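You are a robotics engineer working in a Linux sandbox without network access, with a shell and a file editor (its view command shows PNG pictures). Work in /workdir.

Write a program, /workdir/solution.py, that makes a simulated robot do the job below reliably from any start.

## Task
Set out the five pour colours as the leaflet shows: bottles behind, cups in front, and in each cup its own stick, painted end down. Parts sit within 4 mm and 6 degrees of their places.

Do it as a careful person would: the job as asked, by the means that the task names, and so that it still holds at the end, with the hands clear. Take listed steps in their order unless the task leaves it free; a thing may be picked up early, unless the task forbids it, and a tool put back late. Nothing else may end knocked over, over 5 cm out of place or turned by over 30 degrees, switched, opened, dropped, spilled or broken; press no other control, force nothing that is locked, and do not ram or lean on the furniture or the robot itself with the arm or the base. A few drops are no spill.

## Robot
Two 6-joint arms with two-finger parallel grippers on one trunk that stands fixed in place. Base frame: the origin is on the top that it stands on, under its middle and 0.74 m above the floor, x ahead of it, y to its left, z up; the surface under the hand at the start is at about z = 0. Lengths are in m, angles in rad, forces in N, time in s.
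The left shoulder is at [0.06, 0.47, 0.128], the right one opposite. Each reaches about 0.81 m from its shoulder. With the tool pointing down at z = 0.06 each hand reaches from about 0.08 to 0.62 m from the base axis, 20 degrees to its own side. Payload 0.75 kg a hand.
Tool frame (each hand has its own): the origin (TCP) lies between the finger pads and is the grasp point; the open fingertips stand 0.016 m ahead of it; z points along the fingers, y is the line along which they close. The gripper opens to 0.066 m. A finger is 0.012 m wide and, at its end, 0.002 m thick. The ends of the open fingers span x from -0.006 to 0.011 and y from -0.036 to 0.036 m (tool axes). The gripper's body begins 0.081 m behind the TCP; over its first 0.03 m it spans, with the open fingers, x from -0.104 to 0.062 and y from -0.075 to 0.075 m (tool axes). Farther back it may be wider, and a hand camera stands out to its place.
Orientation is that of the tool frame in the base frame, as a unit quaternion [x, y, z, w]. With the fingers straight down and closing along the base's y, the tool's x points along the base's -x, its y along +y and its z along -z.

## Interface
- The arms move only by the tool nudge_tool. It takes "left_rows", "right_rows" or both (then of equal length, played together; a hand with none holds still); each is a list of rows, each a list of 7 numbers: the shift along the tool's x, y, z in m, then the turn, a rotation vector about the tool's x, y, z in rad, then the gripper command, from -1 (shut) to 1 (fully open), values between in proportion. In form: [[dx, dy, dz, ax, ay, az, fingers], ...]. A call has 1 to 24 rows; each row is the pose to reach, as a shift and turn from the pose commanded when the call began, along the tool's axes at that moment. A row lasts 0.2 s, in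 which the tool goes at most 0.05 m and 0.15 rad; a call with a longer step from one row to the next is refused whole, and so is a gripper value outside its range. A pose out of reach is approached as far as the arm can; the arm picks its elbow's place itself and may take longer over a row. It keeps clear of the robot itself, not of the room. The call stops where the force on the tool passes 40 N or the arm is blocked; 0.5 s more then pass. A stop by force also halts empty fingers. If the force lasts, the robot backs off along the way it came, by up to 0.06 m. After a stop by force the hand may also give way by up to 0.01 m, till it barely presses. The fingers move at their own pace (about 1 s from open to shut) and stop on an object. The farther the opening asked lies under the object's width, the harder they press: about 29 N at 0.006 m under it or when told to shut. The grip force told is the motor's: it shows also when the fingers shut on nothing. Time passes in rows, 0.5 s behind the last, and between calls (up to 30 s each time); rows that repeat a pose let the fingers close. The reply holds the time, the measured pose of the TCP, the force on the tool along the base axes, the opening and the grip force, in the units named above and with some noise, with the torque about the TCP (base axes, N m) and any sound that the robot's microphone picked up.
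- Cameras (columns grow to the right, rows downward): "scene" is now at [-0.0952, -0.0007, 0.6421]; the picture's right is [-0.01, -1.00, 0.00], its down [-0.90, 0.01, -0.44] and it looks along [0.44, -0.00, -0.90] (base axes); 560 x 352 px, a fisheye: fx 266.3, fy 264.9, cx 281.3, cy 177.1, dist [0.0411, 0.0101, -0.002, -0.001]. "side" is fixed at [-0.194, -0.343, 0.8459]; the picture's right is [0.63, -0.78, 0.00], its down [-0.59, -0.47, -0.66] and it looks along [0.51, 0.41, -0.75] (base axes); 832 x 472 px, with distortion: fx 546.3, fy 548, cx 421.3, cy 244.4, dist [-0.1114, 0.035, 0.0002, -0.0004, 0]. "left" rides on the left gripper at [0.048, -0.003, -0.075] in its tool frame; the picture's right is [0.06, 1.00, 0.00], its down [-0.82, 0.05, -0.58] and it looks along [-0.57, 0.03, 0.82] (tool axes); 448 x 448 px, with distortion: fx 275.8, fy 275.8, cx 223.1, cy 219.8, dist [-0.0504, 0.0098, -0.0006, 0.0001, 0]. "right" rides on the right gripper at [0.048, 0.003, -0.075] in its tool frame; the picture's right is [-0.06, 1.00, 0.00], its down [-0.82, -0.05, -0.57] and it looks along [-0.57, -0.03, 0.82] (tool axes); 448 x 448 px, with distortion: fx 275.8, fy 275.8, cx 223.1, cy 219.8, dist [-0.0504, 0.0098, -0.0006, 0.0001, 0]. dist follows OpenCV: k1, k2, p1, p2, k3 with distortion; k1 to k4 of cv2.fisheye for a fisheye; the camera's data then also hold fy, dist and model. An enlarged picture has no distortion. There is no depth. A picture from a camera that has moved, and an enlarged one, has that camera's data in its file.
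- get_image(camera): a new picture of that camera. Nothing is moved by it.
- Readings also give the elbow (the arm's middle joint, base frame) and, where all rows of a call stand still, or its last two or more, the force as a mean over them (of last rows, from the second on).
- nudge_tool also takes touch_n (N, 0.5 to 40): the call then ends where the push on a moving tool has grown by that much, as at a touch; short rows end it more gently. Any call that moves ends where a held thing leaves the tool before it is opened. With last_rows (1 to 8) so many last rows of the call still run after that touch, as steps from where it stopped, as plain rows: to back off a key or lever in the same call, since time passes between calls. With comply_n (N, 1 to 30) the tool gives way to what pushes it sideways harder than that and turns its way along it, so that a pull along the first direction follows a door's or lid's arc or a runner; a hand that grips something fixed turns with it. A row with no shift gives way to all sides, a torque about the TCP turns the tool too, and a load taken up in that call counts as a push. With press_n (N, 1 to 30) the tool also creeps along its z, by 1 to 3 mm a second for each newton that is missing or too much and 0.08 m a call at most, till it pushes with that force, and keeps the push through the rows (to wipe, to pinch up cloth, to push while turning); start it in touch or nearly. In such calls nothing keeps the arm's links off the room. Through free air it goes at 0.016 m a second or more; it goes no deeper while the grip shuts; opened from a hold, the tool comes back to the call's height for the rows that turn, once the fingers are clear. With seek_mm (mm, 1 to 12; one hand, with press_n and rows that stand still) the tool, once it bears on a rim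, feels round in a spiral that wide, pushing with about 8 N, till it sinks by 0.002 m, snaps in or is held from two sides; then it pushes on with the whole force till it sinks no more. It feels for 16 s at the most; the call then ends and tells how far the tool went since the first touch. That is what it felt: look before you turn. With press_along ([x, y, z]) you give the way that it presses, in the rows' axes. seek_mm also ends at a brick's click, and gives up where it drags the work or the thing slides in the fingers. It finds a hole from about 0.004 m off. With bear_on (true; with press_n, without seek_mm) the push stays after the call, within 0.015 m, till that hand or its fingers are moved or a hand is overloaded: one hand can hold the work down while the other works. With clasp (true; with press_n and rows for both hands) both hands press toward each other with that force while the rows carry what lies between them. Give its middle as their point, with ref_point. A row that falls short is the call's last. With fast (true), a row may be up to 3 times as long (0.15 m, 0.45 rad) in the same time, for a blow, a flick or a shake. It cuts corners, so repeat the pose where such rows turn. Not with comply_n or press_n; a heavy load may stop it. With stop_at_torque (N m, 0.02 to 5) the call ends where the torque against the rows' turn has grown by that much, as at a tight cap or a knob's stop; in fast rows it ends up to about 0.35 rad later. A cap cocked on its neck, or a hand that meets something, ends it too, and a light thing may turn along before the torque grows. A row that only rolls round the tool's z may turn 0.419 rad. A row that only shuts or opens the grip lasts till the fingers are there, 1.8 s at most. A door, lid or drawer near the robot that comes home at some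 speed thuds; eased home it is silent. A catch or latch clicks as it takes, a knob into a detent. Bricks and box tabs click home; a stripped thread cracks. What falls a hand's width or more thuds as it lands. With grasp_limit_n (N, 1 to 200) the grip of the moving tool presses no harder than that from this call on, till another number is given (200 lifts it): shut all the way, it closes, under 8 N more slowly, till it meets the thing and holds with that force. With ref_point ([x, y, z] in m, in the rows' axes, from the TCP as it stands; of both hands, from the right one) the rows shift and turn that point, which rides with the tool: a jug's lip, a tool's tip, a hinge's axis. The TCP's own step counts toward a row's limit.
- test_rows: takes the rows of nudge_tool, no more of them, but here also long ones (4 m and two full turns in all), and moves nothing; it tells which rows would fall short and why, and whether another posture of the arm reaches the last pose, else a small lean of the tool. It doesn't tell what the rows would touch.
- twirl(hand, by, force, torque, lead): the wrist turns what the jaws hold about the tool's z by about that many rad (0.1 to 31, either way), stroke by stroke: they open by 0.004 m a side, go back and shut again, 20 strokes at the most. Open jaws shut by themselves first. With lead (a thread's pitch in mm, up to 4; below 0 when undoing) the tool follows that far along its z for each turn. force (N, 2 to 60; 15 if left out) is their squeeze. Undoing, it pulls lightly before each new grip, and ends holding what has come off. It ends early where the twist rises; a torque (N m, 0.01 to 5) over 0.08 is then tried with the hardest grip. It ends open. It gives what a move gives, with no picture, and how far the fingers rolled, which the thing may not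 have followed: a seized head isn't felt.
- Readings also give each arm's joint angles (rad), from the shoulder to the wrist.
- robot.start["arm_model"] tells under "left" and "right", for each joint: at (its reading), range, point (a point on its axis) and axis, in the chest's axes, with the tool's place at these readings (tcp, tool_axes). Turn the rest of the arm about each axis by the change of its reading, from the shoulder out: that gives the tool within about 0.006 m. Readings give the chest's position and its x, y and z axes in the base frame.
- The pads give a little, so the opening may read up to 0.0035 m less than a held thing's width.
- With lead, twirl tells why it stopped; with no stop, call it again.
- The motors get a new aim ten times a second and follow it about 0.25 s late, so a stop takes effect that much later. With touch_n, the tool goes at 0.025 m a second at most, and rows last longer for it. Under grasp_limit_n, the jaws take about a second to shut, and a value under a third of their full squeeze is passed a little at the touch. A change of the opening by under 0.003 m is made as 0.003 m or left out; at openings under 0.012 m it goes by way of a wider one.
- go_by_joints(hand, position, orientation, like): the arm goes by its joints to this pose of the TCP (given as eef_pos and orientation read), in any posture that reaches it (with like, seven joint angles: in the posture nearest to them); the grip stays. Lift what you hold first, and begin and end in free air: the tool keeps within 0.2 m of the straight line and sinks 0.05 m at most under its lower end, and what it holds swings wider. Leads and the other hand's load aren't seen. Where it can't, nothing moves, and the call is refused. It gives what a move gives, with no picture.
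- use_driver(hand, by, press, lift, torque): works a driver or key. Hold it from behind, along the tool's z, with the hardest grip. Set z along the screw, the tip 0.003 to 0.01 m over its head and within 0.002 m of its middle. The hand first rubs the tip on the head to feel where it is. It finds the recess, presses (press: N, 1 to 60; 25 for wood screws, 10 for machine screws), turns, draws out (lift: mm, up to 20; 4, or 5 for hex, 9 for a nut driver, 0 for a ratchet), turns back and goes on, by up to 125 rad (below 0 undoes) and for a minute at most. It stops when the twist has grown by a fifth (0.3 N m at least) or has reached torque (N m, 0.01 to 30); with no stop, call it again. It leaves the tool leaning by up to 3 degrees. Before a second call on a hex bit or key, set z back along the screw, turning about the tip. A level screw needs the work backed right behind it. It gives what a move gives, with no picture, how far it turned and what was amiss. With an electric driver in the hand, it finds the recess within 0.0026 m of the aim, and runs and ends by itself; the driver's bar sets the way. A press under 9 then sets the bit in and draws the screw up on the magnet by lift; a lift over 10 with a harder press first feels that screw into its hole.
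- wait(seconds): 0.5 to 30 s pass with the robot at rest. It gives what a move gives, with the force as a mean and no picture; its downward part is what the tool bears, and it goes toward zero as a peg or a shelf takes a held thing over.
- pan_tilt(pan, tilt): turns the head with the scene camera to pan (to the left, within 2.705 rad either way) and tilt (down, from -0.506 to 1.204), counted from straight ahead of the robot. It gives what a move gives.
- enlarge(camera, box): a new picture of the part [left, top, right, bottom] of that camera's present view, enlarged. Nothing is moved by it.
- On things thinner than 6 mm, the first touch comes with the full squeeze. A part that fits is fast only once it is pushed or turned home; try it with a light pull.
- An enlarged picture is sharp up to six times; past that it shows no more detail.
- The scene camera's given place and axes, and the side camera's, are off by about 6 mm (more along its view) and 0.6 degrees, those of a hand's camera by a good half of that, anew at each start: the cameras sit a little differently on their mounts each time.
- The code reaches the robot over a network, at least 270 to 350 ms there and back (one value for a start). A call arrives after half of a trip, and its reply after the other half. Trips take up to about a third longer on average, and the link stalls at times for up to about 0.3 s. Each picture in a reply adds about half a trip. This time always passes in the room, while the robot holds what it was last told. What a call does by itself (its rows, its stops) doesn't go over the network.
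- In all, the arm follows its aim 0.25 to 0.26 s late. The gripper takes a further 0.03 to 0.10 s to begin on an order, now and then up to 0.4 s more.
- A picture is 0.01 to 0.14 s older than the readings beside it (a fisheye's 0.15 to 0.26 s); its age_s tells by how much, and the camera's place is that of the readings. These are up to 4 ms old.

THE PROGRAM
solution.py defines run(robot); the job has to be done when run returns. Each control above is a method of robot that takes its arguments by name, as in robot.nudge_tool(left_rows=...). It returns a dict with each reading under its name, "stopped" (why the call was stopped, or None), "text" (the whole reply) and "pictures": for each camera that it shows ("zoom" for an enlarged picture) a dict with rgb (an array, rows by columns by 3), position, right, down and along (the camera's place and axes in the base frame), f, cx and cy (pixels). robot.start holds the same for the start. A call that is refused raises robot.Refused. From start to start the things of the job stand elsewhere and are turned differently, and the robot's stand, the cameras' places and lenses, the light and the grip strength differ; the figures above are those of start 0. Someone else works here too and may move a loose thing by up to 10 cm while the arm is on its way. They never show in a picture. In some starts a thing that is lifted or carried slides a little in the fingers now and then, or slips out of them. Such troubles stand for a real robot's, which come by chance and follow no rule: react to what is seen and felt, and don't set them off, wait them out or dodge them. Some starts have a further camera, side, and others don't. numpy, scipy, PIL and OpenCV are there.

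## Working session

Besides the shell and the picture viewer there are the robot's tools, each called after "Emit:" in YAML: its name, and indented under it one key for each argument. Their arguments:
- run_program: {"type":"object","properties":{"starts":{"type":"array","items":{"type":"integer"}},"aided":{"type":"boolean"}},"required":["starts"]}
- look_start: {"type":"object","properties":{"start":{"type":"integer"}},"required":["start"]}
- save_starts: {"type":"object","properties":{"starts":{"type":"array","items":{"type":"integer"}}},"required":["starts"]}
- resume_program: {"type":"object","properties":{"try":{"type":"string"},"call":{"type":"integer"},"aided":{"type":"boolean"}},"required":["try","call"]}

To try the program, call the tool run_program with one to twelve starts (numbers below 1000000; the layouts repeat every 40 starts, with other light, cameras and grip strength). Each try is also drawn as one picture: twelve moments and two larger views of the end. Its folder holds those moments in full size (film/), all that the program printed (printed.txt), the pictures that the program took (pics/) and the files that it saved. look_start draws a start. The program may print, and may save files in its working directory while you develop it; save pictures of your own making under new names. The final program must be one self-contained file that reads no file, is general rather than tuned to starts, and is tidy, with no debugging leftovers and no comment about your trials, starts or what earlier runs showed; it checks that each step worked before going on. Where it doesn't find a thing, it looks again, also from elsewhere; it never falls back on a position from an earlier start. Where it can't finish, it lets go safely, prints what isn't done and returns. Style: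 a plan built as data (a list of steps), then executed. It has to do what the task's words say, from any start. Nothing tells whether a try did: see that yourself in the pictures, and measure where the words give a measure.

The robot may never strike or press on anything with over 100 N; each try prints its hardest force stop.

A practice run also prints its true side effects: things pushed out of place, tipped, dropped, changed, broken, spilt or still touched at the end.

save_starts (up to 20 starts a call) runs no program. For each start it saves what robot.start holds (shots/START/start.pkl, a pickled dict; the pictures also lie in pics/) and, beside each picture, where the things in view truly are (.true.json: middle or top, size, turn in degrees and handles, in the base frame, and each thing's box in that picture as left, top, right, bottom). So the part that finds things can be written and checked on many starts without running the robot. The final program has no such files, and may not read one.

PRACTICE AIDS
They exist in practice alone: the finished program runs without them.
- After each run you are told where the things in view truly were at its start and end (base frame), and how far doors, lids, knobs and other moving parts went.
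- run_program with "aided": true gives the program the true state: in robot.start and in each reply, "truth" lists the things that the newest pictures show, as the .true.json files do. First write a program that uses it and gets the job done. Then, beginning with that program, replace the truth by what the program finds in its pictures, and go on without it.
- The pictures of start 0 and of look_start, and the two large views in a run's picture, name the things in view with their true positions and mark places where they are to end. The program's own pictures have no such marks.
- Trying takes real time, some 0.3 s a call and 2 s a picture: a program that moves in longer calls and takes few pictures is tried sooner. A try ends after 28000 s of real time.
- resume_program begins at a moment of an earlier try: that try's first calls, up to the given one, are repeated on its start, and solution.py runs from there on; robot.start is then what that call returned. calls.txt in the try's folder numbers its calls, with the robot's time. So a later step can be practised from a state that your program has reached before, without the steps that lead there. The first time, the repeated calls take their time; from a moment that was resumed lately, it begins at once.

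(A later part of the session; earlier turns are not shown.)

```bash
cd /workdir/dev; ls; ls src; cat src/80_job.py
```

```text
__pycache__
a1.py
a2.py
a3.py
a4.py
a5.py
a6.py
b1.py
b2.py
b3.py
b4.py
b5.py
ba.py
base0.py
build.py
c1.py
cb.pkl
cb.py
cb2.py
cb3.py
cb4.py
chaos.py
chaos.txt
dbg.py
e5.py
e5b.py
ed1.py
ed2.py
ed3.py
exp1.py
exp2.py
exp3.py
exp4.py
exp5.py
fa.py
ff.py
fin.pkl
fin.py
fin2.py
fits.pkl
fo.py
fol.py
hold.py
hold2.py
hold3.py
hs.py
hs2.py
hv.py
ic.py
ic2.py
ic3.py
ic4.pkl
ic4.py
ic5.pkl
ic5.py
k0.py
lb.py
lg.sh
lint.py
lk.py
lo.py
m.png
m2.png
m_bottle.png
m_cup.png
mont.py
off.py
only.py
resume.txt
rh.py
rh2.py
rh3.py
s1.txt
s2.txt
sb.pkl
sb.py
sb2.npy
sb2.py
sb3.py
sb4.npy
sb4.py
sb5.npy
sb5.py
sb6.py
sb7.pkl
sb7.py
sb8.py
sb9.npy
sb9.py
se.py
se2.py
se3.py
shape.py
sim.py
sim2.py
skew.py
sl.py
sm.sh
sol.py
solution_027.py
solution_030.py
sp.py
src
src_020
src_022
src_023
src_024
src_025
src_026
src_027
src_030
st.py
stats.py
sv.pkl
sv.py
sv2.py
sv2_0.pkl
sv2_1.pkl
sv3.py
t1.py
t2.py
t3.py
t4.py
t5.py
t6.py
tr.py
u.py
v0.py
w1.py
yw.pkl
yw.py
yw2.py
yw3.py
yw4.py
yw5.py
yw6.py
yw7.py
10_base.py
20_view.py
30_shapes.py
40_kinematics.py
50_arm.py
60_finding.py
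70_planning.py
80_job.py
# ---------------------------------------------------------------- the job

Step = namedtuple("Step", "kind colour column")
SETBACKS, ROUNDS = 5, 4
# A stick is let go just clear of the cup, and a little behind its place, as the head sees a held one too far back.
STICK_LET_GO = np.array([0.001, -0.0012, 0.0015])
# How far along the rim a stick may rest from its place: as aimed for, and at the most.
ASKEW_AIMED, ASKEW_ALLOWED = STICK_REST[1] * np.radians([3.5, 5.5])
LOOKOUTS = [(0.1, -0.2, 0), (0.22, -0.2, 0), (-0.1, -0.2, 0), (0, -0.5, 0),
            (0.1, 0.1, 0), (0.22, 0.1, 0), (-0.08, 0.05, 0), (0.1, 0.4, 0)]


def make_plan(scene):
    """Bottles, then cups, then sticks, each in an order that keeps the hands clear of those set out before."""
    plan = [Step("bottle", scene.order[column], column) for column in (2, 3, 1, 4, 0)]
    plan += [Step("cup", scene.order[column], column) for column in (4, 3, 2, 1, 0)]
    sticks = [Step("stick", colour, column) for column, colour in enumerate(scene.order)]
    places = {step: scene.things[step[:2]].T for step in sticks}
    sticks.sort(key=lambda step: 0 if places[step] is None else places[step][1, 3])
    return plan + sticks[-1:] + sticks[:-1]


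class Job:
    def __init__(self, robot):
        self.robot = robot
        self.arms = [Arm(robot, side) for side in SHOULDERS]
        self.head = Head(robot)
        self.scene = Scene(self.head)
        self.sought = []

    def other(self, arm):
        return self.arms[1 - self.arms.index(arm)]

    def holder(self, thing):
        return next((arm for arm in self.arms if arm.load is thing), None)

    def obstacles(self, arm):
        other = self.other(arm)
        return self.scene.solids() + other.solids() + (other.load.solids(other.T @ other.hold) if other.load else [])

    def arm_solids(self):
        return [solid for arm in self.arms for solid in arm.solids()]

    def goal_of(self, step):
        tray, socket = self.scene.tray, socket_centre("bottle" if step.kind == "bottle" else "cup", step.column)
        if step.kind != "stick":
            return Goal(tray @ pose(socket), Z * (RINGS[step.kind].top - BOARD_TOP + 0.008))
        if self.is_done(step._replace(kind="cup")):
            socket[:2] = apply(inv(tray), self.scene.things["cup", step.colour].T[:3, 3])[:2]
        return Goal(tray @ pose(socket + STICK_LET_GO) @ leaning_stick(), tray[:3, :3] @ [0, 0.012, 0.075])

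    # ---- getting about

    def travel(self, arm, T, margin=0.022):
        stops = route(arm, T, self.obstacles(arm), margin)
        arm.follow(np.concatenate([np.r_[joint_line(a, b, 0.03), [b]] for a, b in zip(stops, stops[1:])]))
        if norm(arm.miss(T)) > 0.015:
            raise Trouble(f"the {arm.side} arm has not got to where it was sent")

    def park(self, *arms):
        for arm in arms:
            T = pose(SHOULDERS[arm.side] * [0, 1.1, 0] + [0.25, 0, 0.28], DOWN)
            if norm(arm.miss(T)) > 0.05:
                self.travel(arm, T, 0.035)

    def prepare(self):
        self.park(*self.arms)
        if self.scene.order is None:
            self.scene.survey()
        for arm in self.arms:
            if len(arm.sightings) < 3:
                self.calibrate(arm)
                self.park(arm)
        if self.scene.lost():
            self.locate()
        self.scene.place_rack()
        return True

    def calibrate(self, arm):
        mounted = arm.find_fingers(arm.look())
        columns = apply(self.scene.tray, np.outer(steps(2, 1) * -PITCH, Y))
        for T in viewpoints(arm, columns, [0.15, 0.55], self.obstacles(arm), 9):
            self.travel(arm, T, 0.05)
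            view = arm.look()
            mounted = mounted or arm.find_fingers(view)
            arm.learn(view, self.scene.tray, self.scene.loose_solids())
            if mounted and len(arm.sightings) >= 5:
                return
        if len(arm.sightings) < 3:
            raise Trouble(f"the {arm.side} hand's camera does not find the tray")

    # ---- looking

    def look_at_load(self, arm, view=None):
        """Finds again how the thing sits in the fingers; gives None if it is hidden, else whether it is there."""
        thing, T = arm.load, arm.T
        if thing.kind == "stick":
            # A stick is edge-on to the hand's camera, so the head looks at it.
            view = self.head.zoom(apply(T @ arm.hold, Z * STICK_L / 2), 0.1)
            fit, least, enough = stick_in_hand(view, thing, T, centred(arm.hold), self.arm_solids()), 36, 0.6
        else:
            hands = gripper_solids(T, arm.width)[:-1]
            fit, least, enough = vessel_in_hand(view or arm.look(), thing, T, centred(arm.hold), hands), 24, 0.35
        if fit.visible < least:
            return None
        if fit.share > enough:
            arm.hold = inv(T) @ fit.T
        return fit.share > enough

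    def find_hold(self, arm):
        """As look_at_load; but a stick that the head does not see is turned toward it for that and brought back."""
        seen, here = self.look_at_load(arm), arm.T
        if not seen and arm.load.kind == "stick":
            for T in itertools.islice(showings(arm, self.head.wide.eye, self.obstacles(arm)), 0, 21, 20):
                self.travel(arm, T)
                seen = self.look_at_load(arm)
                if seen:
                    break
            self.travel(arm, here)
        return seen

    def check_hold(self, arm):
        if self.find_hold(arm) is False:
            raise Trouble(f"{arm.load} has shifted in the hand")

    def review(self):
        moved = self.scene.review(self.arm_solids())
        if moved:
            raise Trouble(f"{moved[0]} is not where it was")

    def look_down(self, spot):
        """A picture of that spot from above, by the nearer hand that can take one; or none."""
        for arm in sorted(self.arms, key=lambda arm: norm(spot - SHOULDERS[arm.side])):
            arm.opening = FULL_OPEN
            for T in viewpoints(arm, [spot], [-0.27, 0.1, 0.45], self.scene.solids(), 1):
                self.park(self.other(arm))
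                self.travel(arm, T, 0.04)
                return [arm.look()]
        return []

    def locate(self):
        """Looks for what is lost: with the head, then from above where the head saw the like of it, then all over."""
        scene, hints = self.scene, []
        self.park(*self.arms)
        for pan, tilt in HEAD_POSES:
            if scene.lost():
                self.head.face(pan, tilt)
                hints = scene.accept(hints + scene.search(scene.sweep(), [SURE]), SURE)
                scene.search_cups()
        self.head.face(*HEAD_POSES[0])
        best = {match.thing: match.view.on_level(match.uv, 0.02) for match in hints[::-1]}
        try:
            for spot in [*best.values(), *apply(scene.tray, LOOKOUTS)]:
                if scene.lost():
                    hints += scene.search(self.look_down(spot), [SURE])
        finally:
            scene.accept(hints, LIKELY)
            self.sought = scene.lost()
        self.park(*self.arms)

    # ---- skills

    def approach(self, arm, T, choice):
        arm.opening = choice.how.take
        self.travel(arm, T @ choice.grasp @ pose(-Z * choice.how.approach))

    def take(self, arm, thing, T, choice):
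        """From the pose before it, closes in on the thing that is at T and shuts the fingers on it."""
        how, tool = choice.how, T @ choice.grasp
        arm.glide(tool @ pose(-Z * how.approach * 0.8), tool)
        arm.settle(tool, tool[:3, 2], 0.002)
        if norm(arm.miss(tool)) > 0.007:
            raise Trouble(f"the {arm.side} hand does not get to {thing}")
        if how.hover:
            arm.bear(T[:3, 0] * np.sign(T[:3, 0] @ tool[:3, 2]))
        arm.set_fingers(0, grasp_limit_n=how.squeeze)
        if arm.empty:
            thing.T = None
        if arm.empty or abs(arm.width - how.width) > 0.007:
            raise Trouble(f"the fingers shut to {arm.width:.3f} m, which is not {thing}")
        arm.load, arm.hold, arm.how, thing.T = thing, centred(inv(arm.T) @ T), how, None

    def pick(self, thing, choice):
        arm = choice.arm
        self.park(self.other(arm))
        self.approach(arm, thing.T, choice)
        self.review()
        if thing.kind != "stick" or choice.how is LYING["stick"]:
            view = arm.look()
            thing.T = self.scene.measure(view, thing, thing.T, 0.012)
            if thing.T is None:
                self.scene.search([view], [SURE])
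                raise Trouble(f"{thing} is not where it was")
        lift = lift_of(thing, thing.T)
        self.take(arm, thing, thing.T, choice)
        arm.glide(shifted(arm.T, lift))
        self.check_hold(arm)

    def release(self, arm):
        arm.load = None
        arm.set_fingers(max(arm.how.leave, min(arm.width + 0.016, FULL_OPEN)))
        arm.glide(arm.T @ pose(-Z * arm.how.approach))

    def leave(self, arm):
        """Lets go, and looks where a thing that stands has come to rest; one that lies may roll, and counts as lost."""
        thing, T = arm.load, arm.T @ arm.hold
        self.release(arm)
        if lean_of(T) > 0.65:
            return
        if thing.kind != "stick":
            upright = pose(self.scene.floor(T[:3, 3]), swing(T[:3, 2], Z) @ T[:3, :3])
            thing.T = self.scene.measure(arm.look(), thing, upright, 0.004)
        elif self.scene.things["cup", thing.colour].T is not None:
            self.park(*self.arms)
            thing.T = self.scene.measure_in_cup(thing)

    def lower(self, arm, poses):
        """Takes the load down through these poses; tells whether it got to the last without bearing on something."""
        for T in poses:
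            arm.glide(T)
            if arm.miss(T, arm.hold[:3, 3])[2] < -0.006:
                return False
        return True

    def place(self, arm, goal, grasp):
        """Sets the thing down at the goal; grasp tells from which side."""
        thing, target = arm.load, goal.T @ grasp @ arm.hold
        self.travel(arm, shifted(target @ inv(arm.hold), goal.way_in + 0.01 * Z))
        if thing.kind == "stick":
            self.check_hold(arm)
        for attempt in range(4):
            view = arm.look()
            if self.look_at_load(arm, view) is False and thing.kind != "stick":
                raise Trouble(f"{thing} has shifted in the hand")
            arm.learn(view, self.scene.tray, self.scene.loose_solids() + thing.solids(arm.T @ arm.hold))
            T, foot = target @ inv(arm.hold), arm.hold[:3, 3]
            above = shifted(T, goal.way_in)
            if attempt and norm(arm.miss(above, foot)) < 0.004:
                break
            arm.glide(above)
        arm.settle(above, goal.way_in, 0.0018, foot)
        if not self.lower(arm, [shifted(T, goal.way_in / 2), T]) and lean_of(goal.T) < 0.8:
            raise Trouble(f"{thing} does not go down")
        if thing.kind == "stick":
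            arm.settle(T, goal.way_in, 0.0013, foot)
        self.leave(arm)

    def straighten(self, stick, goal):
        """Takes a stick that rests askew in its cup by its top and moves it along the rim."""
        rim, foot = (self.scene.askew(stick, height) * self.scene.tray[:3, 0] for height in (CUP_H, STICK_FOOT_Z))
        # The foot is seen less well than the rest, so only half of its swing is believed.
        swung, to_rim = (foot - rim) / 2, goal.T[:3, 2] / goal.T[2, 2] * (CUP_H - STICK_FOOT_Z)
        T = pose(goal.T[:3, 3] + rim + swung, swing(to_rim, to_rim - swung) @ goal.T[:3, :3])
        choice = cheapest(grips(self.arms, stick, T, STANDING["stick"], self.scene.solids(stick)))
        if choice.cost == np.inf:
            raise Trouble(f"no hand can get at {stick}")
        arm = choice.arm
        self.park(self.other(arm))
        self.approach(arm, T, choice)
        self.take(arm, stick, T, choice)
        tool = goal.T @ inv(arm.hold)
        arm.glide(shifted(arm.T, 0.004 * Z), shifted(tool, 0.004 * Z), tool)
        arm.settle(tool, Z, 0.0009)
        self.leave(arm)

    def put_aside(self, arm):
        """Frees the hand by lowering what it holds onto an open part of the table until it bears."""
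        ways = [(False, 0)] * (arm.load.kind != "stick") + [(True, slope) for slope in (0, 0.3, -0.3, 0.7, -0.7, -1.3)]
        for spot in (spot for way in ways for spot in free_spots(arm.load, arm.T[:3, 3], self.scene.solids(), *way)):
            choice = self.leaving(arm, spot._replace(way_in=0.05 * Z))
            if choice.cost < np.inf:
                poses = shifted(spot.T @ choice.grasp, np.outer(np.linspace(0.05, 0, 6), Z))
                self.travel(arm, poses[0])
                self.lower(arm, poses[1:])
                return self.leave(arm)
        raise Trouble(f"there is no open place to put {arm.load} down")

    def drag(self, thing):
        """Slides a stick that lies close to something into the open; tells whether it has moved."""
        start = thing.T
        if thing.kind != "stick" or lean_of(start) < 1.4:
            return False
        choice, shift = dragging(self.arms, thing, self.scene.solids(thing))
        if choice.cost == np.inf:
            return False
        arm, tool = choice.arm, start @ choice.grasp
        self.park(self.other(arm))
        self.approach(arm, start, choice)
        thing.T = None
        arm.glide(tool)
        arm.settle(tool, Z, 0.002)
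        arm.bear(-Z)
        arm.bear(-Z, shift)
        arm.glide(shifted(tool, shift), shifted(tool, shift) @ pose(-Z * choice.how.approach))
        self.locate()
        return thing.T is None or norm((thing.T - start)[:3, 3]) > 0.005

    def hand_over(self, giver, place, choice):
        taker, stick = choice.arm, giver.load
        self.travel(giver, place @ inv(giver.hold))
        self.check_hold(giver)
        T = giver.T @ giver.hold
        self.approach(taker, T, choice)
        self.take(taker, stick, T, choice)
        self.release(giver)
        self.park(giver)
        self.check_hold(taker)

    # ---- deciding

    def fetch(self, thing, goal):
        if thing.kind == "stick":
            self.park(*self.arms)
        self.review()
        if thing.kind == "stick" and not self.scene.in_cup(thing):
            T = self.scene.measure(self.head.zoom(apply(thing.T, Z * 0.05), 0.12), thing, thing.T, 0.005)
            thing.T = thing.T if T is None else T
        solids, how = self.scene.solids(thing), handling(thing, thing.T)
        choices = grips(self.arms, thing, thing.T, how, solids)
        choice = transfer(choices, thing, goal, solids)
        if choice.cost > FAIR_COST[thing.kind]:
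            if how is STANDING["stick"]:
                giving = cheapest(grips(self.arms[1:], thing, thing.T, GIVING, solids))
                other = giving._replace(cost=giving.cost + 0.8)
            else:
                other, _ = relay(self.arms, thing, goal, solids, lambda spot: transfer(choices, thing, spot, solids))
            choice = cheapest([choice, other])
        choice = choice if choice.cost < np.inf else cheapest(choices)
        cramped = choice.cost == np.inf or lean_of(thing.T) > 0.8 and choices[0].cost > CRAMPED_COST
        if cramped and (self.drag(thing) or self.make_room(thing)):
            return
        if choice.cost == np.inf:
            thing.T = None
            raise Trouble(f"no hand can get at {thing}")
        self.pick(thing, choice)

    def make_room(self, thing):
        """Sets aside a bottle or empty cup that keeps the hands from the thing; tells whether it has done so."""
        scene, middle = self.scene, apply(thing.T, 0.05 * Z)
        filled = [stick.colour for stick in scene.things.values() if stick.T is not None and scene.in_cup(stick)]
        others = [other for other in scene.things.values() if other is not thing and other.T is not None
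                  and (other.kind == "bottle" or other.kind == "cup" and other.colour not in filled)]
        others.sort(key=lambda other: norm(other.T[:3, 3] - middle))

        def is_free(solids):
            return cheapest(grips(self.arms, thing, thing.T, handling(thing, thing.T), solids)).cost < CRAMPED_COST

        for count, other in enumerate(others[:4], 1):
            rest, solids = scene.solids(thing, *others[:count]), scene.solids(other)
            if is_free(rest):
                choices = grips(self.arms, other, other.T, handling(other, other.T), solids)
                for spot in free_spots(other, middle, solids + [cylinder(pose(middle), -0.05, 0.05, 0.12)], False):
                    choice = transfer(choices, other, spot, solids)
                    if choice.cost < 8 and is_free(rest + other.solids(spot.T)):
                        self.pick(other, choice)
                        self.place(choice.arm, spot, self.leaving(choice.arm, spot).grasp)
                        return True
                break
        return False

    def leaving(self, arm, goal):
        return station(arm, arm.load.kind, goal, inv(arm.hold), arm.how.leave, self.obstacles(arm))

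    def deliver(self, arm, goal):
        """Sets the load down at the goal or, where that is too hard, passes it on."""
        self.park(self.other(arm))
        thing, choice, solids = arm.load, self.leaving(arm, goal), self.scene.solids()
        if thing.kind == "stick" and choice.cost > FAIR_COST["stick"]:
            taking, place = meeting(arm, arm.hold, self.other(arm), goal, solids)
            if taking.cost < choice.cost:
                return self.hand_over(arm, place, taking)
        if choice.cost > FAIR_COST[thing.kind]:
            aside, spot = relay(self.arms, thing, goal, solids, lambda spot: self.leaving(arm, spot))
            if aside.cost < choice.cost:
                choice, goal = aside, spot
        if choice.cost < np.inf:
            self.place(arm, goal, choice.grasp)
        else:
            self.put_aside(arm)

    def is_placed(self, step):
        T, goal = self.scene.things[step[:2]].T, self.goal_of(step).T
        if T is None:
            return False
        shift, lean = (0.01, 0.2) if step.kind == "stick" else (0.005, 0.1)
        return norm(apply(T, 0.05 * Z) - apply(goal, 0.05 * Z)) < shift and norm(T[:3, 2] - goal[:3, 2]) < lean

    def is_done(self, step, askew=ASKEW_ALLOWED):
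        if step.kind != "stick":
            return self.is_placed(step)
        stick = self.scene.things[step[:2]]
        return self.is_placed(step) and self.is_ready(step) and abs(self.scene.askew(stick)) < askew

    def is_ready(self, step):
        """Whether a stick's cup is in its place, or nothing else is in the place of a bottle or cup."""
        if step.kind == "stick":
            return self.is_done(step._replace(kind="cup"))
        thing = self.scene.things[step[:2]]
        body = apply(self.goal_of(step).T, thing.spheres()[:, :3])
        return distance(body, self.scene.loose_solids(thing)).min() > 0.002

    def advance(self, step):
        """Does the next thing that the step needs; tells whether the step is done, or has to wait for another."""
        thing, goal, ready = self.scene.things[step[:2]], self.goal_of(step), self.is_ready(step)
        loaded = [arm for arm in self.arms if arm.load]
        if self.holder(thing) and ready:
            self.deliver(self.holder(thing), goal)
        elif loaded:
            self.put_aside(loaded[0])
            return not ready
        elif thing.T is None or set(self.scene.lost()) - set(self.sought):
            self.locate()
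            if thing.T is None:
                raise Trouble(f"{thing} is not found")
        elif self.is_done(step, ASKEW_AIMED) or not ready and lean_of(thing.T) < 0.8:
            return True
        elif self.is_placed(step):
            self.straighten(thing, goal)
        else:
            self.fetch(thing, goal)
        return self.is_done(step, ASKEW_AIMED)

    # ---- setbacks

    def recover(self):
        """Finds out what the hands still hold, and draws them back from whatever they are near."""
        reply = self.robot.wait(seconds=1.5)
        for arm in self.arms:
            arm.note(reply)
            arm.mishaps.append(arm.q)
            try:
                if arm.load and not arm.empty:
                    self.secure(arm)
                    continue
                arm.load = None
                if arm.opening == 0:
                    arm.set_fingers(min(arm.width + 0.025, FULL_OPEN))
                if arm.T[2, 3] < 0.17:
                    arm.glide(arm.T @ pose(-0.05 * Z))
            except (Trouble, self.robot.Refused) as trouble:
                print(f"While drawing back: {trouble}")

    def secure(self, arm):
        """Leaves the load where it is if it stands; else lifts it clear, and puts it aside if the hold is not seen."""
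        stick, seen = arm.load.kind == "stick", self.look_at_load(arm)
        T = arm.T @ arm.hold
        height = T[2, 3] - self.scene.floor(T[:3, 3])[2]
        if seen and not stick and height < 0.004 and lean_of(T) < 0.15:
            return self.leave(arm)
        rise = (0.08 if stick else 0.04) - height
        if rise > 0.005:
            arm.glide(shifted(arm.T, min(rise, 0.045) * Z))
        if not seen and self.find_hold(arm) is False:
            self.put_aside(arm)

    def persist(self, what, action):
        """Repeats the action till it tells that it is finished, recovering from a few setbacks on the way."""
        setbacks = 0
        for _ in range(4 * SETBACKS):
            try:
                if action():
                    return True
            except (Trouble, self.robot.Refused) as trouble:
                print(f"{what}: {trouble}")
                self.recover()
                setbacks += 1
                if setbacks == SETBACKS:
                    break
        return False

    def carry_out(self, step):
        if not self.is_done(step) and self.is_ready(step):
            self.persist(f"{step.colour} {step.kind}", lambda: self.advance(step))

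    def inspect(self):
        """Empties the hands, clears them away and looks the whole table over."""
        for arm in self.arms:
            if arm.load:
                self.put_aside(arm)
        self.park(*self.arms)
        self.scene.review(self.arm_solids())
        for thing in self.scene.things.values():
            if thing.T is not None and self.scene.in_cup(thing):
                thing.T = self.scene.measure_in_cup(thing)
        return True


def run(robot):
    job = Job(robot)
    if not job.persist("getting ready", job.prepare):
        print("Not done: nothing has been set out.")
        return
    plan = make_plan(job.scene)
    for attempt in range(ROUNDS):
        for step in plan:
            # Sticks would be in the way of bottles and cups, so those that are missing get a second try first.
            missing = any(other.kind != "stick" and not job.is_done(other) for other in plan)
            if attempt or step.kind != "stick" or not missing:
                job.carry_out(step)
        job.persist("looking over", job.inspect)
        undone = [step for step in plan if not job.is_done(step)]
        if not undone:
            break
    for step in undone:
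        print(f"Not done: the {step.colour} {step.kind} is not in its place.")
```

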